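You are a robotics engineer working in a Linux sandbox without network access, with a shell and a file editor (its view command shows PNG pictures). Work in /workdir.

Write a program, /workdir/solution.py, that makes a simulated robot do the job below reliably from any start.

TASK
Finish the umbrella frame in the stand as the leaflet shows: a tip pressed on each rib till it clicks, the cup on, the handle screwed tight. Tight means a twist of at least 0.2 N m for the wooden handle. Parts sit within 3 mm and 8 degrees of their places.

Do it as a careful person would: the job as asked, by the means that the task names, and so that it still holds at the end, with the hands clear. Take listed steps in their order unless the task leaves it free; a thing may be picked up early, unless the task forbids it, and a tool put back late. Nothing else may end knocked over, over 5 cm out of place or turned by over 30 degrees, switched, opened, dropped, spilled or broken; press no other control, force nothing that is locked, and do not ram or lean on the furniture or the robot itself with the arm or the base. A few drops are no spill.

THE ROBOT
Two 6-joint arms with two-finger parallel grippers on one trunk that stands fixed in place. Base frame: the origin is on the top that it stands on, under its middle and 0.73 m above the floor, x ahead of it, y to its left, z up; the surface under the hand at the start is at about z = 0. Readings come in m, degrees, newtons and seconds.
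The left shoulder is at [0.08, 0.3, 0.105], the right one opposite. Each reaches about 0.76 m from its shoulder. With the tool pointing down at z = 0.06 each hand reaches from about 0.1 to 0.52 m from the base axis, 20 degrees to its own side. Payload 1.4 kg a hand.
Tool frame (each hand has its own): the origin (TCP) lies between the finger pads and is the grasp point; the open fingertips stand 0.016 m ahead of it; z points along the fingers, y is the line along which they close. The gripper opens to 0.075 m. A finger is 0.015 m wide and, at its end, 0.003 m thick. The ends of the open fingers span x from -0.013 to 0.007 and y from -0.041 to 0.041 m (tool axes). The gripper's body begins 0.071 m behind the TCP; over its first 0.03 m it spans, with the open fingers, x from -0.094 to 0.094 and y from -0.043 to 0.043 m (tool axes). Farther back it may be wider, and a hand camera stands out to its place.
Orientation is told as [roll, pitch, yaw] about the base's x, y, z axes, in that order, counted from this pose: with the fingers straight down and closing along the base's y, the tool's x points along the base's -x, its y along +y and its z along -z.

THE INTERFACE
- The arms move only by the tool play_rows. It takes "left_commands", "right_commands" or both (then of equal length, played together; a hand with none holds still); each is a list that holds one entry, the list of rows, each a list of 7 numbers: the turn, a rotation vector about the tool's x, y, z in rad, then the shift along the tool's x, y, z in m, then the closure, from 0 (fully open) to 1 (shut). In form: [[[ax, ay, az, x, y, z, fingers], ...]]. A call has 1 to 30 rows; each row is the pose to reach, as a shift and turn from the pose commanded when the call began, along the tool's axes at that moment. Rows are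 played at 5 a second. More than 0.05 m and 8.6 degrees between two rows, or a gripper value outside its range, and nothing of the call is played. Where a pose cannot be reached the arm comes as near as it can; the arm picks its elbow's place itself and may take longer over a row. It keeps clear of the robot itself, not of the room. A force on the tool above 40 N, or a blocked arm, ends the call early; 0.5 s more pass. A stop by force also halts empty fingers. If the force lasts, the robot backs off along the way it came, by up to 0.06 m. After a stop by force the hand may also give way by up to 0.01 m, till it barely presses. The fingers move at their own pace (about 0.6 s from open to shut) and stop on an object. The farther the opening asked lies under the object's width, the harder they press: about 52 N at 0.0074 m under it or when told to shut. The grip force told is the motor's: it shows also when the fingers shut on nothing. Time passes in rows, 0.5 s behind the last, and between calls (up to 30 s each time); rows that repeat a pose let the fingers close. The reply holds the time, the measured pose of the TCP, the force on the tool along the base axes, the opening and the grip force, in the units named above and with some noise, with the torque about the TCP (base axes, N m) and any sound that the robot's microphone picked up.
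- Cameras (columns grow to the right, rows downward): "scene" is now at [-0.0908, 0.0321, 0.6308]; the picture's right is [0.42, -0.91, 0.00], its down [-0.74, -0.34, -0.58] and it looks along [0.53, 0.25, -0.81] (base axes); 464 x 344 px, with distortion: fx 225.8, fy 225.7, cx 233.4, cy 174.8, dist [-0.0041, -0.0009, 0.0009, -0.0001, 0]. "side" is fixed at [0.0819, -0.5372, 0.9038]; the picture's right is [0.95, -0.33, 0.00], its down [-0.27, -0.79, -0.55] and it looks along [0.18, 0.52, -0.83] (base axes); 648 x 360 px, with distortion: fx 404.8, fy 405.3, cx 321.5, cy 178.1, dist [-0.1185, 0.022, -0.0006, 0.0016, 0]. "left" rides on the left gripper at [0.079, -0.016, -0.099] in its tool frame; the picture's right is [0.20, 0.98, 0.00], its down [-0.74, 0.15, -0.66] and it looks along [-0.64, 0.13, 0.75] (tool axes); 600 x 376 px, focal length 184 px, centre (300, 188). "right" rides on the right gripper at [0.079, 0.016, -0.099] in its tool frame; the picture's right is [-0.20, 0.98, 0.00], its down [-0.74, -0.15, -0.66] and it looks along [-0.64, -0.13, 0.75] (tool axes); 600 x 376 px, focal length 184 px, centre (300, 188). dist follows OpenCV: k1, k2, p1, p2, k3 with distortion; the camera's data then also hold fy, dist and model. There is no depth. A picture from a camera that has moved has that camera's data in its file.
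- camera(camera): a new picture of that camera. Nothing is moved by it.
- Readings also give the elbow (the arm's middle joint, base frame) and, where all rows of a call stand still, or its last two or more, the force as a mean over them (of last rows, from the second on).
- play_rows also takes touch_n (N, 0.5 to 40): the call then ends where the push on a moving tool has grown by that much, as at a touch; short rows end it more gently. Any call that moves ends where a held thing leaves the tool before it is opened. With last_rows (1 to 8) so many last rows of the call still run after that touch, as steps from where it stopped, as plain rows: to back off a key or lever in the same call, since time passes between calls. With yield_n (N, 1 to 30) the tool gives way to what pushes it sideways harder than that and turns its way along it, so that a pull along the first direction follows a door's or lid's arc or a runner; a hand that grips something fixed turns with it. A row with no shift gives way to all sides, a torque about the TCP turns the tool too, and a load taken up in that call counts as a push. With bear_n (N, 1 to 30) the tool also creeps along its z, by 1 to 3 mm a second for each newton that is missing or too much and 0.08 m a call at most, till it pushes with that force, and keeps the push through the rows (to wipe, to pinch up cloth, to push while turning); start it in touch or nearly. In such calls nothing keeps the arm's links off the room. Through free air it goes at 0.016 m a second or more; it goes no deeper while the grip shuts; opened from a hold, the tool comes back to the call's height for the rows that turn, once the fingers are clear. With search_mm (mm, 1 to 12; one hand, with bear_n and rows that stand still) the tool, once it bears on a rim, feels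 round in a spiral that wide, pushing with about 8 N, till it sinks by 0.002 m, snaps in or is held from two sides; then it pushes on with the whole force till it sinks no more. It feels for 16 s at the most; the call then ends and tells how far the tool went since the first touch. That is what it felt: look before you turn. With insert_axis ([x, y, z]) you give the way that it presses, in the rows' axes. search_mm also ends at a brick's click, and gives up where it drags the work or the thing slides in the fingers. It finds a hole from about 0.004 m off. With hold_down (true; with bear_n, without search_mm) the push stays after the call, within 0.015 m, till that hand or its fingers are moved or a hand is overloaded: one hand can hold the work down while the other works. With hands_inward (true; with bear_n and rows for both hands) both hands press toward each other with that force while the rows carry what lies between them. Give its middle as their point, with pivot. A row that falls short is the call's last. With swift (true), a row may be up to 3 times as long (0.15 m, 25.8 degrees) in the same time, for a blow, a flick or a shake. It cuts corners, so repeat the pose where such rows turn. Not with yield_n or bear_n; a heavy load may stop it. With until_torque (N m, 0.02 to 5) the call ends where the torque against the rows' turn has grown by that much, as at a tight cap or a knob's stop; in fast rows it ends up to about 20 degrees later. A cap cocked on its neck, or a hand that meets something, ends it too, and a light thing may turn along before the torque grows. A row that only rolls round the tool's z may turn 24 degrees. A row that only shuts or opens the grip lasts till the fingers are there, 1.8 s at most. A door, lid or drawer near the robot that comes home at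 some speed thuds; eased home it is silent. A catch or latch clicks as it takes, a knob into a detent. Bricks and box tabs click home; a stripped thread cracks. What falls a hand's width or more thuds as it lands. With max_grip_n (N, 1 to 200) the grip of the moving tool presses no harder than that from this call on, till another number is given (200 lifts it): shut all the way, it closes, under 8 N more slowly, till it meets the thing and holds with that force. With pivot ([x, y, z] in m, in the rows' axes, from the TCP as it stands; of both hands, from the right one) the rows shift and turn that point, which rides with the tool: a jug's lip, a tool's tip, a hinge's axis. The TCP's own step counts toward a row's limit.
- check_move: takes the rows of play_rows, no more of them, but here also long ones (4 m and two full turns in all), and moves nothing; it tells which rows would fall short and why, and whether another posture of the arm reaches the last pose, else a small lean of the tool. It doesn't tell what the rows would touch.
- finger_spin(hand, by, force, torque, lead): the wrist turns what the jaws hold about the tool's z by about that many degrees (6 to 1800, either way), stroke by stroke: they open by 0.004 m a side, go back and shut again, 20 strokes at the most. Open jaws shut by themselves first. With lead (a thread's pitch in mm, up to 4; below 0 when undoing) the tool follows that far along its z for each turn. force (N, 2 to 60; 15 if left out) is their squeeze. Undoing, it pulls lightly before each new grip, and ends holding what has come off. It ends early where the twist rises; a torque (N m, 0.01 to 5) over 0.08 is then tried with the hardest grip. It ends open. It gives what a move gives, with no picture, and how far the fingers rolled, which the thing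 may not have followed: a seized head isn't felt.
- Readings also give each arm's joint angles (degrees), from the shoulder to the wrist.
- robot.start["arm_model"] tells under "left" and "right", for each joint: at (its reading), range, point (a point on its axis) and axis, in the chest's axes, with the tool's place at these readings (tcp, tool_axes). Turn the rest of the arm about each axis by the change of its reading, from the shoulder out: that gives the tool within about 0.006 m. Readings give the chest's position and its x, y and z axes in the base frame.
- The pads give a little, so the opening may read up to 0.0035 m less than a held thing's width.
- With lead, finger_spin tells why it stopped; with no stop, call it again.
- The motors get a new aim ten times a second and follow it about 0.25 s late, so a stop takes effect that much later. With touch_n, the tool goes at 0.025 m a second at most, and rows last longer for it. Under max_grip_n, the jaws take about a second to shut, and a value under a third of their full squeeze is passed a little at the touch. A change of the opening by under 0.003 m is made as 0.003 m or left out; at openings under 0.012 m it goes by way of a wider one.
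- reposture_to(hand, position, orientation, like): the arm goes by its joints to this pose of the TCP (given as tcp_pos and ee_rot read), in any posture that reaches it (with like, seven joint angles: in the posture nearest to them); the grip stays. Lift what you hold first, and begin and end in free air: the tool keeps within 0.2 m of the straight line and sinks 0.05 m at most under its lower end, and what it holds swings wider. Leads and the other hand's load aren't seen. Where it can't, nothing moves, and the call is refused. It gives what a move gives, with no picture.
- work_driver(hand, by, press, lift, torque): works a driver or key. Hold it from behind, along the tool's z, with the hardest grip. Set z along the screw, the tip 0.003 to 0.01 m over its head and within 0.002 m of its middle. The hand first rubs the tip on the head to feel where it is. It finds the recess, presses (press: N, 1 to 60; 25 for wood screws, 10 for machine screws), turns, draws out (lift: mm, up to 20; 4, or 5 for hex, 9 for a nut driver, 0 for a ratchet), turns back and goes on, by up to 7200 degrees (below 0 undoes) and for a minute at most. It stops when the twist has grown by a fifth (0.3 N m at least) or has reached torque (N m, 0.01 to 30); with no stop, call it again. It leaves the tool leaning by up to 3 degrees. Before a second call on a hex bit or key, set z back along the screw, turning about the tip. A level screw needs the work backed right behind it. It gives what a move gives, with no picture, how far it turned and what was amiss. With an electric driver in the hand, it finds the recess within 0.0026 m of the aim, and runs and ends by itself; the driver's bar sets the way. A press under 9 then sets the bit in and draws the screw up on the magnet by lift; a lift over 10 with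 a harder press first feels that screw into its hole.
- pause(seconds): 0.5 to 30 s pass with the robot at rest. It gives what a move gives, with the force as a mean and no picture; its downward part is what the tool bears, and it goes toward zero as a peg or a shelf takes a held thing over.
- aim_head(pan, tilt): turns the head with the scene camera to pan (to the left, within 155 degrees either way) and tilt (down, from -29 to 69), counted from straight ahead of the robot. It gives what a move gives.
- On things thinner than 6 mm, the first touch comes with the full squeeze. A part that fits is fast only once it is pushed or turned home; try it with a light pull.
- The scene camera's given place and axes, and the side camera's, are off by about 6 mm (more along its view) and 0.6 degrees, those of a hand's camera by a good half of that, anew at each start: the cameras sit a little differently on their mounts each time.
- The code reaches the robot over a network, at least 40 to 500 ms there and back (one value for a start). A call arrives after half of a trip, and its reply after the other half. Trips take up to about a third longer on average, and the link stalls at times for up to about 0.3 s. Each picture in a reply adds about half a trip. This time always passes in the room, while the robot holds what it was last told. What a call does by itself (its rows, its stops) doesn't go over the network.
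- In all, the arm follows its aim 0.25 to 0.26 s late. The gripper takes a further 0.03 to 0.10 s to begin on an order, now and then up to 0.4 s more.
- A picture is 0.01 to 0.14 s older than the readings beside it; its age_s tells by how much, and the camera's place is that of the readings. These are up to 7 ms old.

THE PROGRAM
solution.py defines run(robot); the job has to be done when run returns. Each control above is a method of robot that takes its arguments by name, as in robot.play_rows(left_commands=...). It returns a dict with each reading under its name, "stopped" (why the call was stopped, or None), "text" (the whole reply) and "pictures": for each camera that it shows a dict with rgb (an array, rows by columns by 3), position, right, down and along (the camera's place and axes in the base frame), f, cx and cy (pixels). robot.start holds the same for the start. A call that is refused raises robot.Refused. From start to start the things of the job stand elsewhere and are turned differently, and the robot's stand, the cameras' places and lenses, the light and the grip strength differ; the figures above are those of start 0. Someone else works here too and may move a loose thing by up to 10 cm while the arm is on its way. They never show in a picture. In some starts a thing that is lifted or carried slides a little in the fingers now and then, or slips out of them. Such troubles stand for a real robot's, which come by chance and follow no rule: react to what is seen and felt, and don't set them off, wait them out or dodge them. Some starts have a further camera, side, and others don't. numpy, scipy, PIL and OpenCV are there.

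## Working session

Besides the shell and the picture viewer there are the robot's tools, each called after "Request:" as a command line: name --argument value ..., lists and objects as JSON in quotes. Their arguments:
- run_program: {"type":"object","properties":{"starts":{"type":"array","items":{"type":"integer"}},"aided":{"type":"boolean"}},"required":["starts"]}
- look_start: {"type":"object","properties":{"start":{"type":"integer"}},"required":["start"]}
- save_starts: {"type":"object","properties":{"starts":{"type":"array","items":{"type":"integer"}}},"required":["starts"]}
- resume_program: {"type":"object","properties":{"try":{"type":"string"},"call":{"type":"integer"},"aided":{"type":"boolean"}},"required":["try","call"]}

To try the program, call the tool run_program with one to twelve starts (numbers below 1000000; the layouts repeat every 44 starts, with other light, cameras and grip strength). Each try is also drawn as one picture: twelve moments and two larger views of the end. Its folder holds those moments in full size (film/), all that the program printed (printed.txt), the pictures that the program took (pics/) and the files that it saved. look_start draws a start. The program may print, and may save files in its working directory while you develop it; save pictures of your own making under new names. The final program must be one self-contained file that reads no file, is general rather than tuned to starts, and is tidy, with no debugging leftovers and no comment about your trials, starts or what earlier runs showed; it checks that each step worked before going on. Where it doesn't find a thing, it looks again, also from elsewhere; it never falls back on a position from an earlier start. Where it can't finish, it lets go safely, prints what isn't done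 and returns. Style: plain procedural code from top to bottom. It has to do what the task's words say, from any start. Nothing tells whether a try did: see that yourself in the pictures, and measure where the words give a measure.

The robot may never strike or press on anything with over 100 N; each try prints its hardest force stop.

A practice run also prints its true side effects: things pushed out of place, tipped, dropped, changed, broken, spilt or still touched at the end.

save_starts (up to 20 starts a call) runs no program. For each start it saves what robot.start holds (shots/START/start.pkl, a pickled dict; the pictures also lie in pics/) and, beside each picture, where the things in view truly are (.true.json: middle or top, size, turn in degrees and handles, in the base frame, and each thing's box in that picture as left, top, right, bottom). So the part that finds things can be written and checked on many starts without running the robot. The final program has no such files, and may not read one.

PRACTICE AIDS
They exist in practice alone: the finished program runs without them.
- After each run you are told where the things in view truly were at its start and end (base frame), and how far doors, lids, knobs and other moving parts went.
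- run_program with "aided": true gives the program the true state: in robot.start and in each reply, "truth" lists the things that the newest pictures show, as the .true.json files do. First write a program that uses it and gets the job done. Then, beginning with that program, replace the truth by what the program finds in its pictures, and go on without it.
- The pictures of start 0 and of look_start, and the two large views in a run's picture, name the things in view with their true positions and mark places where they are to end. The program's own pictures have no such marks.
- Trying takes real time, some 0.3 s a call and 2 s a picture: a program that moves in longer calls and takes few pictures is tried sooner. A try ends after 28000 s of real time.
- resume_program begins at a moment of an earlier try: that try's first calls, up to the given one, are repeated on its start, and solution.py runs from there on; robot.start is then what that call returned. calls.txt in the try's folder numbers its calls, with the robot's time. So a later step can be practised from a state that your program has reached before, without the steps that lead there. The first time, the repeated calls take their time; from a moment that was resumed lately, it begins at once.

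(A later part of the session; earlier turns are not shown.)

```bash
cd /workdir && cat src/30_move* src/40_see*
```

```text
# ---------------------------------------------------------------- moving

WIDEST = 0.075
PARKED = np.radians([-55, -38, 85, 60, 90, 0])


def rows_to(side, poses):
    """The rows for these poses; their turns go on smoothly past half a turn."""
    (p0, R0), rows, last = ARM[side]["command"], [], np.zeros(3)
    closure = min(1.0, max(0.0, 1 - ARM[side]["opening"] / WIDEST))
    for p, R in poses:
        turn = rotvec(R0.T @ R)
        last = min(turn, turn - 2 * math.pi * unit(turn), key=lambda v: norm(v - last))
        rows.append([*map(float, last), *map(float, R0.T @ (p - p0)), closure])
    return {side + "_commands": [rows]}


def take(reply):
    LINK["reply"] = reply
    LINK["heard"] += str(reply.get("heard", "")) + " "
    note("move", reply)  #dbg
    if reply.get("heard"): log("   HEARD", reply["heard"])  #dbg


def anchor(side):
    """After a stop the commanded pose is known only roughly; this commands it anew in absolute terms."""
    if not ARM[side]["adrift"]:
        return
    p, R = ARM[side]["command"]
    turn = Rotation.from_matrix(R @ DOWN_POSE.T).as_euler("xyz", degrees=True)
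    like = np.insert(np.degrees(ik(side, p, R)), 2, 0.0)
    try:
        reply = LINK["robot"].reposture_to(hand=side, position=[*map(float, p)], orientation=[*map(float, turn)], like=[*map(float, like)])
    except LINK["robot"].Refused:
        log("   REFUSED anchor")  #dbg
        return
    ARM[side]["adrift"] = False
    take(reply)


def play(side, poses, **options):
    """Plays the poses as rows; tells whether they all were played."""
    for i in range(0, len(poses), 30):
        batch = poses[i:i + 30]
        reply = LINK["robot"].play_rows(**rows_to(side, batch), **options)
        ARM[side]["command"] = batch[-1]
        take(reply)
        if reply["stopped"] or "out of reach" in reply["text"]:
            log("   STOP", reply["stopped"], [l for l in reply["text"].split("\n") if "reach" in l])  #dbg
            for each in SIGN if reply["stopped"] else [side]:
                ARM[each].update(command=read_pose(each), adrift=True)
            return False
    return True


def reachable(side, poses, ahead=()):
    """Asks the robot whether it would play these poses and those ahead of them; None if the last is out of reach by any way."""
    poses = [*poses[::-math.ceil(len(poses) / (30 - len(ahead)))][::-1], *ahead]
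    try:
        reply = LINK["robot"].check_move(**rows_to(side, poses))
    except LINK["robot"].Refused:
        log("   REFUSED check")  #dbg
        return False
    note("check", reply)  #dbg
    if "fall short" in reply["text"]: log("   CHECK", len(poses), reply["text"][:250])  #dbg
    return None if "no clear posture" in reply["text"] else "fall short" not in reply["text"]


def joint_line(side, qa, qb, step=0.04, turn=8 * DEG):
    """Poses along a straight line in the joints, no farther apart than step and turn."""
    n = 1
    while True:
        poses = [fk(side, qa + (qb - qa) * k / n) for k in range(n + 1)]
        worst = max(max(norm(b[0] - a[0]) / step, norm(rotvec(a[1].T @ b[1])) / turn) for a, b in zip(poses, poses[1:]))
        if worst < 1:
            return poses[1:]
        n = max(n + 1, math.ceil(n * worst))


def through(side, points, **pace):
    """Poses from the present command through these joint values."""
    points = [commanded(side), *points]
    return [pose for qa, qb in zip(points, points[1:]) for pose in joint_line(side, qa, qb, **pace)]


def led(side, points):
    """The commands that take joints with friction through these values, which begin where they are."""
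    return [q + friction_lag(side, q, np.tanh((qb - qa) / 0.002)) for qa, qb in zip(points, points[1:]) for q in (qa, qb)]


def find_way(side, start, goal, room, refused):
    """Joint values to pass through on a short way that keeps clear of the room, or None."""
    arm = ARM[side]
    opening = max(arm["opening"], LINK["reply"][side + "_grip_width"])
    ends = [(fk(side, q)[0], clearance(side, q, opening, room, arm["held"])) for q in (start, goal)]

    def free(q):
        p = fk(side, q)[0]
        need = min(0.022, *(0.8 * gap - 0.002 + 0.15 * norm(p - end) for end, gap in ends))
        return clearance(side, q, opening, room, arm["held"]) >= need

    def open_between(qa, qb):
        n = 2 + int(norm((qb - qa) * weights) / 0.012)
        return all(free(qa + (qb - qa) * t) for t in RANDOM.permutation(np.arange(1, n) / n))

    weights = np.array([0.45, 0.4, 0.35, 0.25, 0.18, 0.13])
    nodes, verdicts = [start, goal], {(0, 1): False} if refused else {}
    for spread in (0, 0.15, 0.3, 0.5, 0.7):
        if spread:
            for _ in range(40):
                q = start + (goal - start) * RANDOM.choice([0, 1, RANDOM.random()], p=[0.3, 0.3, 0.4])
                q = q + spread * (RANDOM.normal(size=6) * [0.8, 0.7, 0.7, 0.7, 0.7, 0.7] + [0, -0.7, -0.3, 0, 0, 0])
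                if slack(q) > min(2 * DEG, slack(start), slack(goal)) and free(q):
                    nodes.append(q)
        cost = cdist(nodes * weights, nodes * weights) + 0.02
        for _ in range(60):
            for edge, is_open in verdicts.items():
                if not is_open:
                    cost[edge] = cost[edge[::-1]] = 0
            length, before = dijkstra(cost, indices=0, return_predecessors=True)
            if not np.isfinite(length[1]):
                break
            way = [1]
            while way[0]:
                way.insert(0, before[way[0]])
            for edge in map(tuple, map(sorted, zip(way, way[1:]))):
                if edge not in verdicts:
                    verdicts[edge] = open_between(nodes[edge[0]], nodes[edge[1]])
                if not verdicts[edge]:
                    break
            else:
                return [nodes[i] for i in way[1:]]
    return None


def travel(side, goal, opening=None, then=(), make_room=True):
    """Takes the arm to these joint values, clear of everything, if it can go on from there; tells whether it arrived."""
    arm, other = ARM[side], OTHER[side]
    opening = arm["opening"] if opening is None else opening
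    blocked = min(apart(arm_balls(side, q, opening), arm_balls(other, joints_now(other), ARM[other]["opening"])) for q in (goal, *then)) < 0.03
    anchor(side)
    for attempt in range(4):
        if (blocked or attempt == 1) and make_room:
            park(other)
        start, before, verdict = joints_now(side), arm["opening"], False
        arm["opening"] = opening
        way = find_way(side, start, goal, obstacles(arm=other), attempt > 1)
        if way:
            poses = through(side, led(side, [start] + way))
            verdict = reachable(side, poses, [fk(side, q) for q in (goal, *then)])
            if verdict:
                return play(side, poses + poses[-1:])
        else: log("   NO WAY", side, np.degrees(goal))  #dbg
        arm["opening"] = before
        if verdict is None and (attempt or not make_room or is_parked(other)):
            break
    return False


def slide(side, p, R, step=0.012):
    """Takes the tool along a straight line."""
    p0, R0 = tool(side)
    turn = rotvec(R @ R0.T)
    n = math.ceil(max(norm(p - p0) / step, norm(turn) / (5 * DEG), 1))
    line = [joints_for(side, p0 + (p - p0) * k / n, rot(turn * k / n) @ R0) for k in range(n + 1)]
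    if any(q is None for q in line):
        return False
    points = led(side, line)[1::2]
    return play(side, through(side, points + points[-1:]))


def settle(side, p, R, tolerance, tries=5, above=UP):
    """Comes down on a pose again and again, as the joints stick, and learns from each miss how far they trail."""
    goal, higher = joints_for(side, p, R), joints_for(side, p + above * 0.007, R)
    if goal is None or higher is None:
        return False
    ways = np.where(goal - higher < -1e-4, -1.0, 1.0)
    run_up = goal - higher + ways * 0.6 * DEG
    anchor(side)
    for _ in range(tries):
        back, aim = led(side, [joints_now(side), goal - run_up])[1], goal + friction_lag(side, goal, ways)
        if not play(side, through(side, [back, back] + [aim - share * run_up for share in (1, 0.6, 0.35, 0.2, 0.1, 0.04, 0.01, 0)], step=0.03)):
            return False
        short, miss = ways * (goal - joints_now(side)), tool(side)[0] - p
        ARM[side]["drag"] = np.clip(ARM[side]["drag"] + 0.45 * short * [ways > 0, ways < 0], -0.8 * DEG, 0.8 * DEG)
        log("      settle", mm(miss), np.degrees(commanded(side) - joints_now(side)).round(1))  #dbg
        if norm(miss[:2]) < tolerance and abs(miss[2]) < 0.002:
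            break
    return True


def creep(side, shift, step=0.003):
    """Goes on by a small shift, keeping the lead that the command has over the joints."""
    p, R = tool(side)
    n = math.ceil(norm(shift) / step)
    line = [joints_for(side, p + shift * k / n, R) for k in range(n + 1)]
    if any(q is None for q in line):
        return False
    points = [commanded(side) + q - line[0] for q in line[1:]]
    return play(side, through(side, points + points[-1:]))


def grip(side, opening, **options):
    """Opens or shuts the fingers where they are; tells how wide they end."""
    ARM[side]["opening"] = opening
    play(side, [ARM[side]["command"]] * 3, **options)
    return LINK["reply"][side + "_grip_width"]


def is_parked(side):
    return norm(PARKED - joints_now(side)) < 0.1


def park(side):
    """Takes an arm out to its own side, high above the table."""
    return is_parked(side) or travel(side, PARKED, make_room=False)


# ---------------------------------------------------------------- pictures and edges

STEPS = np.arange(-10, 10.01, 0.5)
# Straight edges of the open left hand in its tool frame, from one end to the other.
FINGER_EDGES = np.array([
    [7.4, -39.5, 10.7, 7.5, -43.5, -10.9], [7.1, -44.9, -16.0, 7.2, -60.4, -52.7], [7.4, -61.3, -55.0, 7.6, -61.5, -61.0],
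    [4.8, -60.7, -62.8, -38.0, -61.0, -62.6], [-14.8, -37.5, 7.6, -68.7, -42.0, -40.5], [7.2, 39.9, 9.5, 7.5, 43.6, -13.3],
    [7.5, 45.1, -18.1, 7.1, 57.2, -45.7], [6.1, 60.3, -51.7, 6.5, 60.0, -68.0], [-23.7, 40.1, 1.1, -60.8, 45.3, -27.5],
    [-5.1, -28.6, -68.6, -5.7, -0.6, -68.5], [5.4, 5.8, -63.3, 5.9, 14.8, -63.5], [3.2, 60.4, -69.9, -17.4, 57.7, -69.6]]) / 1000


def make_view(picture):
    """A picture with its camera: place p, axes R, focal lengths f and centre c."""
    u, _, vt = np.linalg.svd(np.array([picture["right"], picture["down"], picture["along"]], float).T)
    return dict(rgb=cv2.GaussianBlur(np.asarray(picture["rgb"], np.float32), (0, 0), 0.6), size=np.shape(picture["rgb"])[:2],
                p=np.array(picture["position"], float), R=u @ vt, f=np.array([picture["f"], picture.get("fy", picture["f"])], float),
                c=np.array([picture["cx"] - 0.5, picture["cy"] - 0.5]), dist=np.array(picture.get("dist", np.zeros(5)), float))


def project(view, points):
    X = (np.asarray(points, float) - view["p"]) @ view["R"]
    n = X[..., :2] / np.maximum(X[..., 2:], 1e-3)
    if view["dist"].any():
        k1, k2, p1, p2, k3 = view["dist"]
        x, y = n[..., 0], n[..., 1]
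        r2 = np.minimum(x * x + y * y, 2.5)
        g = 1 + r2 * (k1 + r2 * (k2 + r2 * k3))
        n = np.stack([x * g + 2 * p1 * x * y + p2 * (r2 + 2 * x * x), y * g + p1 * (r2 + 2 * y * y) + 2 * p2 * x * y], -1)
    return n * view["f"] + view["c"]


def ray(view, uv):
    n = (np.asarray(uv, float).reshape(-1, 2) - view["c"]) / view["f"]
    if view["dist"].any():
        n = cv2.undistortPoints(n[:, None], np.eye(3), view["dist"])[:, 0]
    d = np.c_[n, np.ones(len(n))] @ view["R"].T
    return (d / np.linalg.norm(d, axis=1, keepdims=True)).reshape(np.shape(uv)[:-1] + (3,))


def on_level(view, uv, z):
    d = ray(view, uv)
    return view["p"] + d * ((z - view["p"][2]) / np.minimum(d[..., 2:], -1e-3))


def sample(image, uv):
    flat = np.clip(uv, -1e4, 1e4).astype(np.float32).reshape(-1, 2)
    rows = np.pad(flat, ((0, -len(flat) % 256), (0, 0))).reshape(-1, 256, 2)
    values = cv2.remap(image, rows, None, cv2.INTER_LINEAR, borderMode=cv2.BORDER_REPLICATE)
    return values.reshape((-1,) + image.shape[2:])[:len(flat)].reshape(np.shape(uv)[:-1] + image.shape[2:])


def inside(view, uv, margin=3):
    h, w = view["size"]
    return (uv[..., 0] > margin) & (uv[..., 0] < w - 1 - margin) & (uv[..., 1] > margin) & (uv[..., 1] < h - 1 - margin)


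def moved(view, shift, turn=np.zeros(3)):
    return dict(view, p=view["p"] + shift, R=rot(turn) @ view["R"])


def normals(view, sites):
    """Where sites (point, tangent, half width) lie in the picture, and their normals there."""
    uv = project(view, sites[:, :3])
    t = project(view, sites[:, :3] + sites[:, 3:6] * 1e-4) - uv
    t /= np.linalg.norm(t, axis=1, keepdims=True) + 1e-12
    return uv, np.c_[-t[:, 1], t[:, 0]]


def measure(view, sites, sigma):
    """Finds the edge, or for a site with a width the dark line, next to each site: pixels, normals and weights."""
    uv, n = normals(view, sites)
    along = np.c_[n[:, 1], -n[:, 0]][:, None] * 0.7
    grid = uv[:, None] + STEPS[None, :, None] * n[:, None]
    profile = sum(sample(view["rgb"], grid + k * along) for k in (-1, 0, 1)) / 3
    response = np.zeros(profile.shape[:2])
    response[:, 1:-1] = np.sqrt(((profile[:, 2:] - profile[:, :-2]) ** 2).mean(2))
    for i in np.nonzero(sites[:, 6])[0]:
        w = int(np.clip(round(2 * sites[i, 6] * view["f"][0] / norm(sites[i, :3] - view["p"]) + 2), 3, 8))
        grey = profile[i].mean(1)
        left, right = grey[:-2 * w] - grey[w:-w], grey[2 * w:] - grey[w:-w]
        response[i] = np.pad(0.3 * (np.maximum(np.minimum(left, right), 0) + np.maximum((left + right) / 2, 0)), w)
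    peak = np.pad((response[:, 1:-1] >= response[:, 2:]) & (response[:, 1:-1] > response[:, :-2]), ((0, 0), (1, 1)))
    strength = response / (response + 6)
    score = peak * strength * np.exp(-0.5 * (STEPS / sigma) ** 2)
    i, k = np.arange(len(sites)), np.clip(score.argmax(1), 1, len(STEPS) - 2)
    a, b, c = response[i, k - 1], response[i, k], response[i, k + 1]
    offset = STEPS[k] + 0.25 * np.clip((a - c) / np.minimum(a - 2 * b + c, -1e-6), -1, 1)
    return uv + offset[:, None] * n, n, strength[i, k] ** 2 * (score[i, k] > 0.01) * inside(view, uv)


def edge_directions(view):
    gx, gy = (cv2.Sobel(view["rgb"], cv2.CV_32F, *order, ksize=3) / 8 for order in ((1, 0), (0, 1)))
    doubled = np.dstack([(gx * gx - gy * gy).mean(2), (2 * gx * gy).mean(2)])
    return cv2.GaussianBlur(doubled / ((gx * gx + gy * gy).mean(2) + 16)[..., None], (0, 0), 1.2)


def best_shift(view, directions, sites, reach):
    """The shift in pixels under which the sites best meet edges of their direction, and how well."""
    uv, n = normals(view, sites)
    seen = inside(view, uv, 0)
    padded = cv2.copyMakeBorder(directions, reach, reach, reach, reach, cv2.BORDER_CONSTANT)
    score = np.zeros((2 * reach + 1, 2 * reach + 1))
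    for (u, v), (nx, ny) in zip(np.round(uv[seen]).astype(int), n[seen]):
        score += padded[v:v + 2 * reach + 1, u:u + 2 * reach + 1] @ np.array([nx * nx - ny * ny, 2 * nx * ny])
    v, u = np.unravel_index(score.argmax(), score.shape)
    return np.array([u - reach, v - reach], float), score.max() / max(seen.sum(), 60)


def gradients(view, points, n):
    """How many pixels each point moves along its normal for a shift of a metre."""
    X = (points - view["p"]) @ view["R"]
    return np.c_[n, -(n * X[:, :2]).sum(1) / X[:, 2]] * view["f"][0] / X[:, 2:] @ view["R"].T


def fit_view(view, prior, sites_from, doubt, sigmas):
    """Moves a camera till known edges meet the picture's; doubt is how far the prior's place and axes may be off."""
    info = np.diag(np.repeat(doubt, 3) ** -2.0)
    for sigma in sigmas:
        sites = sites_from(view["p"])
        points = sites[:, :3]
        found, n, w = measure(view, sites, sigma)
        for _ in range(4):
            miss = ((found - project(view, points)) * n).sum(1)
            g = gradients(view, points, n)
            J = np.c_[-g, np.cross(g, points - view["p"])]
            weight = w / (1 + (miss / (0.35 * sigma)) ** 2) / 0.6 ** 2
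            back = np.r_[prior["p"] - view["p"], rotvec(prior["R"] @ view["R"].T)]
            view = moved(view, *np.linalg.solve(J.T * weight @ J + info, J.T @ (weight * miss) + info @ back).reshape(2, 3))
    return view, float((w * np.exp(-(miss / 0.5) ** 2)).sum() / max(inside(view, project(view, points)).sum(), 60))


def line_sites(a, b, n, half_width=0.0):
    return np.array([np.r_[a + t * (b - a), unit(b - a), half_width] for t in np.linspace(0, 1, n)])


def stand_sites(eye):
    """The stand's edges as an eye sees them; the eye and the sites count from the middle of its foot."""
    a = np.radians(np.arange(2.5, 360, 5))
    circle = np.c_[np.cos(a), np.sin(a), 0 * a, -np.sin(a), np.cos(a), 0 * a, 0 * a]
    toward = circle[:, :3] @ eye
    near, far = (RING_TOP, RING_BOTTOM) if eye[2] > RING_BOTTOM else (RING_BOTTOM, RING_TOP)
    sites = [circle[shown] * [r, r, 1, 1, 1, 1, 1] + [0, 0, z, 0, 0, 0, 0] for r, z, shown in (
        (RING_OUT, near, (toward < RING_OUT) | (toward > RING_OUT + 0.02)), (RING_OUT, far, toward > RING_OUT),
        (RING_IN, near, (toward > RING_IN) | (toward < RING_IN - 0.02)), (RING_IN, far, toward < RING_IN - 0.02),
        (FOOT_R, FOOT_H, toward < FOOT_R), (FOOT_R, 0.0, toward > FOOT_R))]
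    for k in range(8):
        foot = RIB_CIRCLE * heading(k * math.pi / 4)
        bare = SHAPES["tip"]["seat"] if k in WORLD["tipped"] else RIB_TOP
        sites.append(line_sites(foot + UP * (RING_TOP + 0.003), foot + UP * (bare - 0.003), 4 if k in WORLD["tipped"] else 7, RIB_R))
    posts = [(POST_CIRCLE * heading((k + 0.25) * math.pi / 2), POST_R, 0.025, RING_BOTTOM - 0.01, 10) for k in range(4)]
    for foot, r, low, high, n in posts + [(0 * UP, SHAFT_R, 0.17, 0.182, 3)] * (not WORLD["on stud"]):
        across = unit(np.cross(UP, eye - foot)) * r
        sites += [line_sites(foot + s * across + UP * low, foot + s * across + UP * high, n) for s in (-1, 1)]
    sites = np.vstack(sites)
    hidden = np.zeros(len(sites), bool)
    for z in (RING_TOP, RING_BOTTOM):
        t = (z - eye[2]) / (sites[:, 2] - eye[2] + 1e-9)
        r = np.hypot(*(eye[:2] + t[:, None] * (sites[:, :2] - eye[:2])).T)
        hidden |= (t > 0) & (t < 0.93) & (r > RING_IN - 0.002) & (r < RING_OUT + 0.002)
    return sites[~hidden]


def fit_to_stand(view, stand, doubt):
    """The view with its camera placed by the stand's edges, and how well they fit."""
    view = moved(view, -stand)
    sites, directions, aim = stand_sites(view["p"]), edge_directions(view), UP * 0.15 - view["p"]
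    reach = int(view["f"][0] * 2.2 * math.hypot(doubt[1], doubt[0] / norm(aim))) + 3
    guesses = []
    for nearer, roll in itertools.product((-1.2, 0, 1.2), (-1.4, 0, 1.4) if doubt[1] > 0.02 else (0,)):
        guess = moved(view, unit(aim) * nearer * doubt[0], unit(aim) * roll * doubt[1])
        shift, score = best_shift(guess, directions, sites, reach)
        uv = project(guess, UP * 0.15)
        guesses.append((score, moved(guess, 0, np.cross(ray(guess, uv + shift), ray(guess, uv)))))
    guesses.sort(key=lambda g: -g[0])
    view, score = max((fit_view(g, view, stand_sites, doubt, (3, 2, 2, 1.5, 1, 1)) for _, g in guesses[:3]), key=lambda f: f[1])
    return moved(view, stand), score


def fit_to_fingers(view, side):
    """Places a hand's camera, given in the tool frame, by the edges of the open fingers."""
    sites = np.vstack([line_sites(a, b, 8) for a, b in FINGER_EDGES.reshape(-1, 2, 3) * [1, SIGN[side], 1]])
    directions, n = cv2.GaussianBlur(edge_directions(view), (0, 0), 2.0), normals(view, sites)[1]
    shifts = np.array(list(itertools.product(np.arange(-0.014, 0.0141, 0.0014), repeat=3)))
    met = sample(directions, project(view, sites[:, :3] - shifts[:, None]))
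    scores = (met * np.c_[n[:, 0] ** 2 - n[:, 1] ** 2, 2 * n[:, 0] * n[:, 1]]).sum((1, 2))
    fits = [fit_view(moved(view, shifts[i]), view, lambda eye: sites, (0.004, 0.006), (4, 3, 2, 1.5, 1)) for i in np.argsort(-scores)[:3]]
    return max(fits, key=lambda f: f[1])


@functools.cache
def skin(kind):
    """Points and normals all over a part that stands at the origin: along its profile, then round its axis."""
    profile = np.array(SHAPES[kind]["profile"]) / 1000
    corners, rows = np.vstack([profile[0] * [1, 0], profile, profile[-1] * [1, 0]]), []
    for a, b in zip(corners, corners[1:]):
        (dh, dr), n = unit(b - a), 2 + int(16 * norm(b - a) / SHAPES[kind]["height"])
        rows += [[(r, 0, h), (dh, 0, -dr)] for h, r in np.linspace(a, b, n)]
    return np.stack([(np.array(rows) @ rz(a).T).reshape(-1, 6) for a in np.linspace(0, 2 * math.pi, 49)], 1)


def outline(eye, part):
    """Sites on the outline of a part and on the rims of the end that shows."""
    shape, axes, mesh = SHAPES[part["kind"]], turn_onto(UP, part["axis"]), skin(part["kind"])
    eye = (eye - part["base"]) @ axes
    facing, sites = ((eye - mesh[..., :3]) * mesh[..., 3:]).sum(2), []
    for a, b in ((np.s_[1:], np.s_[:-1]), (np.s_[:, 1:], np.s_[:, :-1])):
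        edge = facing[a] * facing[b] < 0
        t = (facing[a][edge] / (facing[a][edge] - facing[b][edge]))[:, None]
        points, normal = np.hsplit(mesh[a][edge] * (1 - t) + mesh[b][edge] * t, 2)
        sites.append(np.c_[points, np.cross(normal, eye - points)])
    turns = np.linspace(0, 2 * math.pi, 40)
    circle = np.c_[np.cos(turns), np.sin(turns), 0 * turns, -np.sin(turns), np.cos(turns), 0 * turns]
    sites = np.vstack(sites + [circle * r + [0, 0, h, 0, 0, 0] for h, r, way in shape["rims"] if way * unit(eye - UP * h)[2] > 0.25])
    sight = unit(eye - UP * shape["height"] / 2)
    cells = np.round(sites[:, :3] @ turn_onto(UP, sight)[:, :2] / (0.0015 if part["kind"] == "tip" else 0.003))
    before = sites[:, None, :3] + sight * np.linspace(0.1, 1, 8)[:, None] * shape["height"]
    depth = np.interp(before[..., 2], *np.transpose(shape["profile"]) / 1000, 0, 0) - np.hypot(before[..., 0], before[..., 1])
    sites, cells = sites[depth.max(1) < 0.0003], cells[depth.max(1) < 0.0003]
    points, tangents = np.hsplit(sites[np.unique(cells @ [1, 1000], return_index=True)[1]], 2)
    return np.c_[part["base"] + points @ axes.T, tangents / np.linalg.norm(tangents, axis=1, keepdims=True) @ axes.T, 0 * points[:, 0]]


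def fit_part(views, part, doubt, sigmas, shift=0.0):
    """Fits a part's place and axis to its outline, beginning a shift away; doubt is how far its grip point may be off
    sideways and in height, and how far it may be tilted and turned."""
    about = SHAPES[part["kind"]]["grip"][0]
    point0, axis0 = point_of(part, about), part["axis"]
    point, axis = point0 + shift, axis0
    info = np.diag(np.repeat(doubt, (2, 1, 2, 1)) ** -2.0)
    for sigma in sigmas:
        found, turn = [], np.eye(3)
        for view in views:
            sites = outline(view["p"], dict(part, base=point - about * axis, axis=axis))
            sites = sites[visible(view, sites[:, :3])]
            found.append((view, sites[:, :3] - point, *measure(view, sites, sigma)))
        for _ in range(4):
            H, b, scores = info + 1e8 * np.outer(*[np.r_[0, 0, 0, axis]] * 2), info @ np.r_[point0 - point, np.cross(axis, axis0)], []
            for view, arms, pixels, n, w in found:
                arms = arms @ turn.T
                miss = ((pixels - project(view, point + arms)) * n).sum(1)
                g = gradients(view, point + arms, n)
                J = np.c_[g, np.cross(arms, g)]
                weight = w / (1 + (miss / (0.4 * sigma)) ** 2) / 0.5 ** 2
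                H, b = H + J.T * weight @ J, b + J.T @ (weight * miss)
                scores.append(float((w * np.exp(-(miss / 0.6) ** 2)).sum() / max(len(w), 20)))
            step = np.linalg.solve(H, b)
            point, turn, axis = point + step[:3], rot(step[3:]) @ turn, rot(step[3:]) @ axis
    return dict(part, base=point - about * axis, axis=axis), scores


def track(views, poses, shifts, doubt):
    """The best fit of a part near any of these poses, shifted by any of these shifts, and how well each view shows it."""
    scores = np.zeros((len(poses), len(shifts)))
    for view in views:
        directions = edge_directions(view)
        for i, pose in enumerate(poses):
            sites = outline(view["p"], pose)
            n, shown = normals(view, sites)[1], visible(view, sites[:, :3])
            met = sample(directions, project(view, sites[:, :3] + shifts[:, None]))
            scores[i] += (met * np.c_[n[:, 0] ** 2 - n[:, 1] ** 2, 2 * n[:, 0] * n[:, 1]]).sum(2) @ shown / max(shown.sum(), 25)
            if pose["kind"] != "cup":
                scores[i] += 0.4 * seen_as(view, pose["kind"], part_balls(pose)[:, :3] + shifts[:, None]).mean(1)
    fits = [fit_part(views, poses[i], doubt, (2.5, 2, 1.5, 1, 1), shifts[scores[i].argmax()]) for i in np.argsort(-scores.max(1))[:3]]
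    return max(fits, key=lambda fit: sum(fit[1]))
```

```bash
cd /workdir && cat src/45_look* src/50_begin* src/55_find* src/58_survey*
```

```text
# ---------------------------------------------------------------- taking pictures

def picture_from(camera):
    """A new view, with the arms as they stood for it."""
    reply = LINK["robot"].camera(camera=camera)
    note("picture " + camera, reply)  #dbg
    view = dict(make_view(reply["pictures"][camera]), camera=camera)
    view["arms"] = np.vstack([arm_balls(side, joints_now(side), 0.0)[FINGER_BALLS:] for side in SIGN])
    view["hands"] = {side: (*tool(side), LINK["reply"][side + "_grip_width"]) for side in SIGN}
    view["n"] = len(DBG["log"]) - 1; DBG["log"][-1].update(arms=view["arms"], hands=view["hands"])  #dbg
    return view


def find_mount(side):
    """Measures where a hand's camera sits, against its own fingers."""
    view, (p, R) = picture_from(side), read_pose(side)
    nominal = dict(view, p=R.T @ (view["p"] - p), R=R.T @ view["R"])
    fitted, score = fit_to_fingers(nominal, side)
    log("mount", side, mm(fitted["p"]), round(score, 2))  #dbg
    if ARM[side]["mount"] is None or score > ARM[side]["mount"][2]:
        ARM[side].update(mount=(fitted["p"], fitted["R"], score), lens={key: view[key] for key in ("f", "c", "dist", "size")})
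    return score > 0.42


def place_view(view, side, q):
    p, R = true_pose(side, q)
    view.update(p=p + R @ ARM[side]["mount"][0], R=R @ ARM[side]["mount"][1], side=side, q=q, tool=(p, R))
    DBG["log"][view["n"]].update(view=(view["p"], view["R"]), tool=(p, R), q=q)  #dbg
    return view


def look(side):
    """A picture from a hand, placed by the arm's joints."""
    return place_view(picture_from(side), side, joints_now(side))


def look_at_stand(side):
    """A picture from a hand, placed by the stand in it; None where the stand isn't made out."""
    view, known = look(side), len(ARM[side]["seen"])
    fitted, score = fit_to_stand(view, WORLD["stand"], (0.012, 0.06) if known == 0 else (0.005, 0.025) if known < 4 else (0.003, 0.012))
    R = fitted["R"] @ ARM[side]["mount"][1].T
    fitted["tool"] = (fitted["p"] - R @ ARM[side]["mount"][0], R)
    log("locate", side, round(score, 2), mm(fitted["tool"][0] - view["tool"][0]), np.round(np.degrees(rotvec(fitted["R"] @ view["R"].T)), 1))  #dbg
    DBG["log"][view["n"]].update(view=(fitted["p"], fitted["R"]), tool=fitted["tool"], score=score)  #dbg
    return fitted if score > 0.22 else None


# ---------------------------------------------------------------- getting ready

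def begin(robot):
    LINK.update(robot=robot, reply=robot.start, heard="")
    WORLD.update({"tipped": set(), "on stud": [], "parts": [], "boards": [], "refuted": [], "failed": [], "installs": {}, "table": {},
                  "doubt": np.array([0.012, 0.012, 0.002])})
    for side in SIGN:
        ARM[side] = dict(command=read_pose(side), adrift=True, drag=np.zeros((2, 6)), opening=WIDEST, cal=np.zeros(12), seen=[], held=None,
                         mount=None, first=ik(side, *read_pose(side)))
    note("start", robot.start)  #dbg


def raise_arm(side):
    """Draws a hand back and up from the table, measures its camera against the wall, and parks it."""
    spot = np.array([0.28, SIGN[side] * BASE_Y, 0.0])
    play(side, through(side, [ik(side, spot + UP * 0.2, tool_axes(0, 30 * DEG))]))
    for lean, height in ((50, 0.33), (70, 0.38), (35, 0.28)):
        q = ik(side, spot + UP * height, tool_axes(0, lean * DEG))
        play(side, through(side, [q, q]))
        if find_mount(side):
            break
    play(side, through(side, [PARKED, PARKED]))


def find_stand(view):
    """Where the stand is, going by one picture, and how well its edges fit there."""
    directions, guesses = edge_directions(view), []
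    for x, y in itertools.product(np.arange(0.15, 0.56, 0.08), np.arange(-0.28, 0.29, 0.08)):
        spot = np.array([x, y, 0.0])
        local = moved(view, -spot)
        shift, score = best_shift(local, directions, stand_sites(local["p"]), int(view["f"][0] * 0.05 / norm(local["p"])) + 2)
        guesses.append((score, spot + on_level(local, project(local, UP * 0.1) + shift, 0.1) * [1, 1, 0]))
    guesses.sort(key=lambda g: -g[0])
    fitted, score, spot = max(((*fit_to_stand(view, spot, (0.012, 0.012)), spot) for _, spot in guesses[:3]), key=lambda f: f[1])
    return on_level(view, project(fitted, spot + UP * 0.08), 0.08) * [1, 1, 0], score


def learn_from(view):
    ARM[view["side"]]["seen"].append((view["q"], *view["tool"]))
    calibrate(view["side"])


def calibrate_arm(side):
    """Looks at the stand from several poses and fits the arm's offsets to them; returns the views."""
    views, outward = [], yaw_of(WORLD["stand"] - arm_base(side))
    for turn, lean, back, height in ((0, 35, 0.08, 0.26), (35, 35, 0.07, 0.25), (0, 25, 0.03, 0.245), (-35, 35, 0.07, 0.25),
                                     (0, 50, 0.12, 0.22), (20, 45, 0.05, 0.29), (-20, 45, 0.05, 0.29), (0, 40, 0.11, 0.28)):
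        yaw = outward + turn * DEG
        q = joints_for(side, WORLD["stand"] - back * heading(yaw) + UP * height, tool_axes(yaw, lean * DEG))
        if len(views) < 5 and slack(q) > 0 and travel(side, q):
            view = look_at_stand(side)
            if view:
                learn_from(view)
                views.append(view)
    log("cal", side, np.round(np.degrees(ARM[side]["cal"][:6]), 1), mm(ARM[side]["cal"][6:]))  #dbg
    return views


def recentre(views):
    """Corrects the stand's place by what both arms say of it, and places the views anew."""
    shift = -np.mean([start_error(side, ARM[side]["cal"]) for side in SIGN], 0) * [1, 1, 0]
    WORLD.update(stand=WORLD["stand"] + shift, doubt=np.full(3, 0.002))
    for side, arm in ARM.items():
        arm["seen"] = [(q, p + shift, R) for q, p, R in arm["seen"]]
        calibrate(side)
    log("recentre", mm(shift), mm(WORLD["stand"]))  #dbg
    return [moved(view, shift) for view in views]


# ---------------------------------------------------------------- finding things

COUNT = {"tip": 8, "cup": 1, "handle": 1}
LYING = [math.cos(rise) * heading(yaw) + math.sin(rise) * UP for rise in np.radians([3, -22, 22]) for yaw in np.arange(20) * math.pi / 10]
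STANDING = [UP] + [math.cos(0.42) * UP + math.sin(0.42) * heading(yaw) for yaw in np.arange(8) * math.pi / 4]


def ramp(x, low, high):
    return np.clip((x - low) / (high - low), 0, 1)


def level_grid(low, high, step, z=0.0):
    x, y = np.meshgrid(np.arange(low[0], high[0], step), np.arange(low[1], high[1], step), indexing="ij")
    return np.dstack([x, y, np.full(x.shape, z)])


def behind_fingers(eye, points, p, R, width):
    eye, sight = (eye - p) @ R, (points - eye) @ R
    hidden = np.zeros(len(points), bool)
    for side, (beyond, end) in itertools.product((-1, 1), ((0.0012, 0.017), (0.005, 0.014), (0.012, -0.016), (0.022, -0.045))):
        t = (side * (width / 2 + beyond) - eye[1]) / (sight[:, 1] + 1e-9)
        x, z = eye[0] + t * sight[:, 0], eye[2] + t * sight[:, 2]
        hidden |= (t > 0) & (t < 1) & (x < 0.0085) & (z < end) & (z > -0.075) & (x > z - 0.025)
    return hidden


def visible(view, points):
    """Which points are in the picture and not behind an arm, the frame or the leaflet."""
    eye, flat = view["p"], points.reshape(-1, 3)
    shaft = [(0, 0, z, 0.014) for z in np.arange(0.03, 0.15, 0.02)]
    balls = np.vstack([view["arms"], np.vstack([CAGE[:40], shaft]) + np.r_[WORLD["stand"], 0], frame_balls(view.get("target"))])
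    balls = balls[np.linalg.norm(balls[:, :3] - eye, axis=1) > balls[:, 3] + 0.03].astype(np.float32)
    shown = inside(view, project(view, flat)) & ((flat - eye) @ view["R"][:, 2] > 0.02)
    sight, centres = (flat[shown] - eye).astype(np.float32), balls[:, :3] - eye.astype(np.float32)
    far = np.linalg.norm(sight, axis=1, keepdims=True)
    along = sight / far @ centres.T
    hidden = ((along > np.sqrt((centres ** 2).sum(1) - balls[:, 3] ** 2)) & (along < far)).any(1)
    for hand in view["hands"].values():
        hidden |= behind_fingers(eye, flat[shown], *hand)
    if "leaflet" in WORLD:
        planes = leaflet_solid()[:5]
        toward, outside = sight @ planes[:, :3].T, planes[:, :3] @ eye - planes[:, 3] - 0.004
        t = -outside / (toward + 1e-9)
        hidden |= np.where(toward < 0, t, 0).max(1) < np.where(toward > 0, t, 1).min(1).clip(max=1)
    shown[shown] = ~hidden
    return shown.reshape(points.shape[:-1])


def colours(view):
    """How much each pixel looks like each thing, going by its colour against the table's."""
    if "colours" not in view:
        grid = level_grid((0.0, -0.45), (0.6, 0.55), 0.012)
        logs = np.log(view["rgb"] + 6)
        below = sample(logs, project(view, grid))[visible(view, grid)]
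        if len(below) > 150:
            green = 2 * below[:, 1] - below[:, 0] - below[:, 2]
            WORLD["table"][view["camera"]] = np.median(below[np.abs(green - np.percentile(green, 75)) < 0.04], 0)
        logs = logs - WORLD["table"].get(view["camera"], np.log(np.float32([135, 149, 130])))
        red, blue, light = logs[..., 0] - logs[..., 1], logs[..., 2] - logs[..., 1], logs[..., 1]
        view["colours"] = dict(
            table=ramp(np.hypot(red, blue), 0.1, 0.05), board=ramp(np.hypot(red - 0.33, blue + 0.23), 0.19, 0.11),
            cup=ramp(np.hypot(red - 0.09, blue - 0.105), 0.09, 0.05) * ramp(light, -0.65, -0.35),
            tip=ramp(red + 0.6 * blue, 0.33, 0.62),
            handle=ramp(red, 0.12, 0.2) * ramp(red, 0.75, 0.55) * ramp(light, -0.1, -0.35) * ramp(red + 1.3 * blue, 0.04, 0.13))
    return view["colours"]


def seen_as(view, kind, points):
    return sample(colours(view)[kind], project(view, points))


def find_wall(view):
    """How far ahead the table ends."""
    grid = level_grid(WORLD["stand"][:2] + 0.1, WORLD["stand"][:2] + (0.6, 0.35), 0.005)
    shown = visible(view, grid)
    table = ((seen_as(view, "table", grid) - 0.4) * shown).sum(1)
    return float(grid[np.cumsum(table).argmax(), 0, 0])


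def find_leaflet(views, near, reach, step):
    """The leaflet's front left corner and the way it leans, and how well its lower edges show there."""
    corners = level_grid(near[:2] - reach, near[:2] + reach, step).reshape(-1, 1, 3)
    best = (-1.0, None)
    for yaw in np.radians(np.arange(-16, 16.1, 1)):
        along, rising = heading(yaw - math.pi / 2), heading(yaw) * math.sin(LEAFLET_LEAN) + UP * math.cos(LEAFLET_LEAN)
        edges = [(along * s, rising) for s in np.linspace(0.01, LEAFLET_WIDTH - 0.01, 14)]
        edges += [(along * s + rising * h, along * way) for h in (0.01, 0.03, 0.05) for s, way in ((0, 1), (LEAFLET_WIDTH, -1))]
        points, inward = np.array(edges).transpose(1, 0, 2)
        score = np.mean([sum(seen_as(view, "table", corners + points - d * inward) - seen_as(view, "table", corners + points + d * inward)
                             for d in (0.004, 0.01)).mean(1) for view in views], 0) / 2
        best = max(best, (float(score.max()), (corners[score.argmax(), 0], float(yaw))), key=lambda b: b[0])
    return best[1], best[0]


def find_boards(views, low, high, step, boards):
    """Fits the boards (size, yaws to try, where it was last seen or None) to the wood that the views show."""
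    grid = level_grid(low, high, step)
    wood, weight = np.zeros(grid.shape[:2], np.float32), np.full(grid.shape[:2], 0.3, np.float32)
    for view in views:
        shown = visible(view, grid[::2, ::2] + UP * 0.006).repeat(2, 0).repeat(2, 1)[:grid.shape[0], :grid.shape[1]]
        footprint = np.minimum(*(seen_as(view, "board", grid + UP * z) for z in (0.001, BOARD_TOP)))
        table = np.maximum(*(seen_as(view, "table", grid + UP * z) for z in (0.001, BOARD_TOP)))
        wood, weight = wood + shown * (footprint - table), weight + shown
    wood, found = (wood / weight).astype(np.float32), []
    for size, yaws, last in boards:
        half = int((math.hypot(*size) / 2 + 0.012) / step)
        around, best = level_grid((-half, -half), (half + 0.5, half + 0.5), 1)[..., :2] * step, (-1.0, None)
        for yaw in yaws:
            out = (np.abs(around @ rz(yaw)[:2, :2]) - np.array(size) / 2).max(2)
            kernel = (np.clip(-out / step, -0.5, 0.5) * np.where(out > 0, out < 0.012, 0.25 + 0.75 * (out > -0.012))).astype(np.float32)
            score = cv2.filter2D(wood, -1, kernel / np.abs(kernel).sum(), borderType=cv2.BORDER_CONSTANT)
            if last:
                score = score - 60 * (((grid - last["centre"]) ** 2).sum(2) + (0.1 * (yaw - last["yaw"])) ** 2)
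            centre = grid.reshape(-1, 3)[score.argmax()]
            best = max(best, (float(score.max()), dict(centre=centre, yaw=float(yaw), size=size)), key=lambda b: b[0])
        found.append(dict(best[1], score=best[0]))
        wood[(np.abs((grid - best[1]["centre"]) @ rz(best[1]["yaw"]))[..., :2] < np.array(size) / 2).all(2)] = 0
    return found


def skin_balls(kind, axis):
    """Balls about a part's middle that fill what shows in its own colour; the cup's wall mirrors the table."""
    if kind != "cup":
        return part_balls(dict(kind=kind, base=-axis * SHAPES[kind]["height"] / 2, axis=axis))
    return np.array([(*(turn_onto(UP, axis) @ (0.0135 * heading(a) + UP * 0.0075)), 0.0055) for a in np.arange(12) * math.pi / 6])


def resting(kind, axis, middles):
    """The height of a part's middle where it rests with this axis on what is under it."""
    points = (skin(kind)[::2, ::4, :3].reshape(-1, 3) - UP * SHAPES[kind]["height"] / 2) @ turn_onto(UP, axis).T
    points = points[np.argsort(points[:, 2])]
    points = points[np.unique(np.round(points[:, :2] / SHAPES[kind]["height"] * 4) @ [1, 100], return_index=True)[1]]
    return (support_under(middles[:, None] + points) - points[:, 2]).max(1)


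def match_part(views, images, kind, seed):
    """The poses near a seed in which a resting part's silhouette best covers its colour, the best first."""
    shape = SHAPES[kind]
    step = 0.0012 if kind == "tip" else 0.0022
    half, reach = int(shape["height"] * 0.5 / step + 8), 11
    half += 6 * (kind == "cup")
    middles = level_grid(seed[:2] - reach * step, seed[:2] + reach * step, step).reshape(-1, 3)
    axes = STANDING if kind == "cup" else [UP] + LYING[:None if support_under(seed + 0.04 * np.array(LYING[:20])).any() else 20]
    placed = [middles + np.outer(resting(kind, axis, middles), UP) for axis in axes]
    scores, weight = np.zeros((len(axes), len(middles))), 0.05
    for view, image in zip(views, images):
        u = unit(np.cross(seed - view["p"], view["R"][:, 1]))
        frame = np.array([u, unit(np.cross(seed - view["p"], u))])
        size = half + 3 * reach
        plane = level_grid((-size, -size), (size + 0.5, size + 0.5), 1)[..., :2] * step
        shown = visible(view, (seed + plane @ frame)[::3, ::3]).repeat(3, 0).repeat(3, 1)[:2 * size + 1, :2 * size + 1]
        share = shown[size - half:size + half, size - half:size + half].mean()
        if share < 0.3:
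            continue
        patch = sample(image, project(view, seed + plane @ frame))
        inner, trust = plane[3 * reach:-3 * reach, 3 * reach:-3 * reach], min(1.0, 0.25 / norm(seed - view["p"]))
        weight += trust * share
        for i, axis in enumerate(axes):
            balls = skin_balls(kind, axis)
            out = (np.linalg.norm(inner[:, :, None] - balls[:, :3] @ frame.T, axis=3) - balls[:, 3]).min(2)
            within, rim = ramp(out, step / 2, -step / 2), ramp(out, -step / 2, step / 2) * (out < 3.5 * step)
            response = cv2.filter2D(patch * shown, -1, within / within.sum()) - cv2.filter2D(patch, -1, rim / rim.sum())
            scores[i] += trust * sample(response, ((placed[i] - seed) @ frame.T / step + size)[:, ::-1])
    poses = []
    for axis, points, score in zip(axes, placed, scores / weight):
        if 0.1 < abs(axis[2]) < 0.95:
            uphill = unit(axis * [1, 1, 0]) * shape["height"] / 2 * (-2 if kind == "cup" else np.sign(axis[2]))
            score = score - 0.04 - 0.3 * (support_under(points + uphill, 0.002) <= support_under(points - uphill))
        score = score - 0.3 * np.abs(points[:, 2] - points[:, 2].min())
        poses.append(dict(kind=kind, base=points[score.argmax()] - axis * shape["height"] / 2, axis=axis, score=float(score.max())))
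    return sorted(poses, key=lambda pose: -pose["score"])


def find_parts(views, kind, low, high, most):
    """The parts of one kind that the views show within a rectangle of the table, each as a list of likely poses."""
    images = [colours(view)[kind].copy() for view in views]
    step, size = (0.003, 0.003) if kind == "tip" else (0.005, 0.008)
    grid = level_grid(low, high, step)
    grid[..., 2] = support_under(grid) + {"tip": 0.006, "cup": 0.016, "handle": 0.015}[kind]
    pixels = [project(view, grid) for view in views]
    shown = [visible(view, grid[::2, ::2]).repeat(2, 0).repeat(2, 1)[:grid.shape[0], :grid.shape[1]] for view in views]
    untried, found = (grid[..., 0] < WORLD["wall"] - 0.02), []
    for _ in range(most + 4):
        evidence = sum(s * sample(image, uv) for s, image, uv in zip(shown, images, pixels)) / (sum(shown) + 0.2)
        evidence = cv2.GaussianBlur(evidence.astype(np.float32), (0, 0), size / step) * untried
        if evidence.max() < 0.12:
            break
        seed = grid.reshape(-1, 3)[evidence.argmax()]
        poses = match_part(views, images, kind, seed)
        untried &= np.linalg.norm(grid - seed, axis=2) > 2.5 * size
        if poses[0]["score"] > {"tip": 0.14, "cup": 0.25, "handle": 0.25}[kind]:
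            found.append(poses)
            for view, image in zip(views, images):
                for ball in skin_balls(kind, poses[0]["axis"]) + np.r_[middle_of(poses[0]), 0]:
                    radius = (ball[3] + 0.003) * view["f"][0] / max((ball[:3] - view["p"]) @ view["R"][:, 2], 0.03)
                    cv2.circle(image, tuple(np.clip(project(view, ball[:3]), -1e4, 1e4).round().astype(int)), int(radius + 1.5), 0, -1)
    return sorted(found, key=lambda poses: -poses[0]["score"])[:most]


def refine(view, poses):
    """The better of a part's likeliest pose and the one that points the other way, once fitted to a close view."""
    fits = []
    for part in (poses[0], next((pose for pose in poses if pose["axis"] @ poses[0]["axis"] < -0.8), poses[1])):
        tilt = 0.2 if 0.1 < abs(part["axis"][2]) < 0.95 else 0.02
        part, scores = fit_part([view], part, (0.005, 0.0005, tilt, 0.2), (4, 3, 2, 1.5, 1, 1))
        fits.append((scores[0] + part["score"], part))
        part["fit"] = scores[0]  #dbg
    log("      refine", poses[0]["kind"], [(round(p["score"], 2), round(s - p["score"], 2)) for s, p in fits])  #dbg
    return max(fits, key=lambda fit: fit[0])[1]


def shows(view, part):
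    """How much of a part's colour a view shows where the part should be."""
    points = skin_balls(part["kind"], part["axis"])[:, :3] + middle_of(part)
    shown = visible(view, points)
    return float((seen_as(view, part["kind"], points) * shown).sum() / max(shown.sum(), 1))


# ---------------------------------------------------------------- keeping track of things

def update_parts(views, low, high, close):
    """Puts what the views show within a rectangle of the table in place of what was known there."""
    def within(part):
        return (low < middle_of(part)[:2]).all() and (middle_of(part)[:2] < high).all()

    for kind in COUNT:
        loose = COUNT[kind] - (len(WORLD["tipped"]) if kind == "tip" else kind in WORLD["on stud"])
        loose -= sum(arm["held"] is not None and arm["held"]["kind"] == kind for arm in ARM.values())
        known = [part for part in WORLD["parts"] if part["kind"] == kind]
        found = [refine(views[0], poses) if close else poses[0] for poses in find_parts(views, kind, low, high, loose)] if loose else []
        found = [part for part in found if part["score"] > 0.5 or all(norm(middle_of(part) - spot) > 0.02 for spot in WORLD["refuted"])]
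        unseen = [part for part in known if all(norm(middle_of(part) - middle_of(new)) > 0.015 for new in found)
                  and not (within(part) and visible(views[0], part_balls(part)[:, :3] + UP * 0.005).mean() > 0.7 and close)]
        kept = sorted(found + [dict(part, score=part["score"] * 0.97) for part in unseen], key=lambda part: -part["score"])[:loose]
        WORLD["parts"] = [part for part in WORLD["parts"] if part["kind"] != kind] + kept


def survey(views):
    """Finds the boards and the loose parts on the whole table."""
    low, high = np.array([-0.05, -0.55]), np.array([WORLD["wall"], 0.6])
    WORLD["boards"] = find_boards(views, low, high, 0.003, [(size, np.radians(np.arange(-90, 90, 2)), None) for size in BOARD_SIZES])
    update_parts(views, low, high, close=False)
    for b in WORLD["boards"]: log("board", mm(b["centre"]), round(b["yaw"] / DEG), round(b["score"], 2))  #dbg
    for p in WORLD["parts"]: log("  part", show(p))  #dbg


def overview(pan=0, tilt=55):
    """A picture from the head, placed by the stand."""
    take(LINK["robot"].aim_head(pan=pan, tilt=tilt))
    view = picture_from("scene")
    fitted, score = fit_to_stand(view, WORLD["stand"], (0.007, 0.011))
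    return fitted if score > 0.15 else view


def inspect(side, part):
    """Renews what is known around a part by a look from above; returns the part as it is now, or None if it is gone."""
    spot = middle_of(part)
    view = view_of(side, spot)
    if view is None:
        return part
    for i, board in enumerate(WORLD["boards"]):
        if (np.abs((spot - board["centre"]) @ rz(board["yaw"]))[:2] - np.array(board["size"]) / 2).max() < 0.04:
            tried = (board["size"], board["yaw"] + np.radians(np.arange(-5, 5.1, 1)), board)
            WORLD["boards"][i] = find_boards([view], board["centre"][:2] - 0.14, board["centre"][:2] + 0.14, 0.0015, [tried])[0]
            log("   board moved", mm(WORLD["boards"][i]["centre"] - board["centre"]), round((WORLD["boards"][i]["yaw"] - board["yaw"]) / DEG))  #dbg
    update_parts([view], spot[:2] - 0.075, spot[:2] + 0.075, close=True)
    near = [other for other in WORLD["parts"] if other["kind"] == part["kind"] and norm(middle_of(other) - spot) < 0.025]
    if not near:
        WORLD["refuted"].append(spot)
        WORLD["lost"] = spot
    return min(near, key=lambda other: norm(middle_of(other) - spot), default=None)


def view_of(side, spot):
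    """A picture of a spot on the table from above, or None where this hand can't get there."""
    room, found = obstacles(), []
    for turn, lean, height, short in itertools.product((0, -0.6, 0.6, -1.2, 1.2), (-0.4, 0, 0.4), (0.1, 0.16, 0.24), (0.0, 0.08, 0.16)):
        yaw = yaw_of(spot - arm_base(side)) + turn
        q = joints_for(side, spot - short * heading(yaw) + UP * height, tool_axes(yaw, lean))
        if comfort(side, q, WIDEST, room) >= 1:
            p, R = true_pose(side, q)
            sight = spot - p - R @ ARM[side]["mount"][0]
            if angle_between(sight, R @ ARM[side]["mount"][1][:, 2]) < 32 * DEG:
                found.append((norm(sight) + 0.2 * angle_between(sight, -UP) + 0.04 * RANDOM.random(), q))
    for _, q in sorted(found, key=lambda f: f[0])[:2]:
        if travel(side, q, WIDEST):
            return look(side)
    return None


def search(kind, near=None):
    """Looks for a part that isn't where it was: near a spot, from the head, and last with the hands all over the table."""
    def found():
        return any(part["kind"] == kind and part["score"] > 0.2 for part in WORLD["parts"])

    log("SEARCH", kind, near)  #dbg
    for side in SIGN:
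        park(side)
    views = [overview()]
    if near is not None:
        views += filter(None, [view_of("left" if near[1] > 0 else "right", near * [1, 1, 0])])
    survey(views)
    spots = [WORLD["stand"] + (x, y, 0) for x, y in ((0, 0.09), (0, -0.09), (0.17, 0.12), (0.1, -0.2))]
    spots += [np.array([x, y, 0.0]) for x, y in ((0.13, 0.14), (0.13, -0.14), (0.2, 0.36), (0.2, -0.36), (0.45, 0.38), (0.42, -0.38))]
    for spot in spots:
        if found():
            break
        view = view_of("left" if spot[1] > WORLD["stand"][1] else "right", spot)
        if view:
            update_parts([view], spot[:2] - 0.2, spot[:2] + 0.2, close=False)
    return found()


def get_ready():
    """Finds the stand, the room and the parts, and calibrates both arms; tells whether that worked."""
    for side in SIGN:
        raise_arm(side)
    for pan, tilt in ((0, 55), (12, 50), (-12, 60), (0, 40)):
        take(LINK["robot"].aim_head(pan=pan, tilt=tilt))
        scene = picture_from("scene")
        WORLD["stand"], score = find_stand(scene)
        log("stand", mm(WORLD["stand"]), score, truth("frame stand", WORLD["stand"]))  #dbg
        if score > 0.15:
            break
    else:
        return False
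    WORLD["wall"] = find_wall(scene) - 0.005
    WORLD["leaflet"] = find_leaflet([scene], WORLD["stand"] + (0.13, -0.05, 0), 0.12, 0.005)[0]
    views = []
    for side in SIGN:
        views += calibrate_arm(side)
        park(side)
    if min(len(arm["seen"]) for arm in ARM.values()) < 2:
        return False
    views = recentre(views)
    scene = overview()
    WORLD["wall"] = find_wall(scene) - 0.005
    WORLD["leaflet"] = find_leaflet([scene], WORLD["leaflet"][0], 0.03, 0.002)[0]
    survey([scene] + views)
    return True
```

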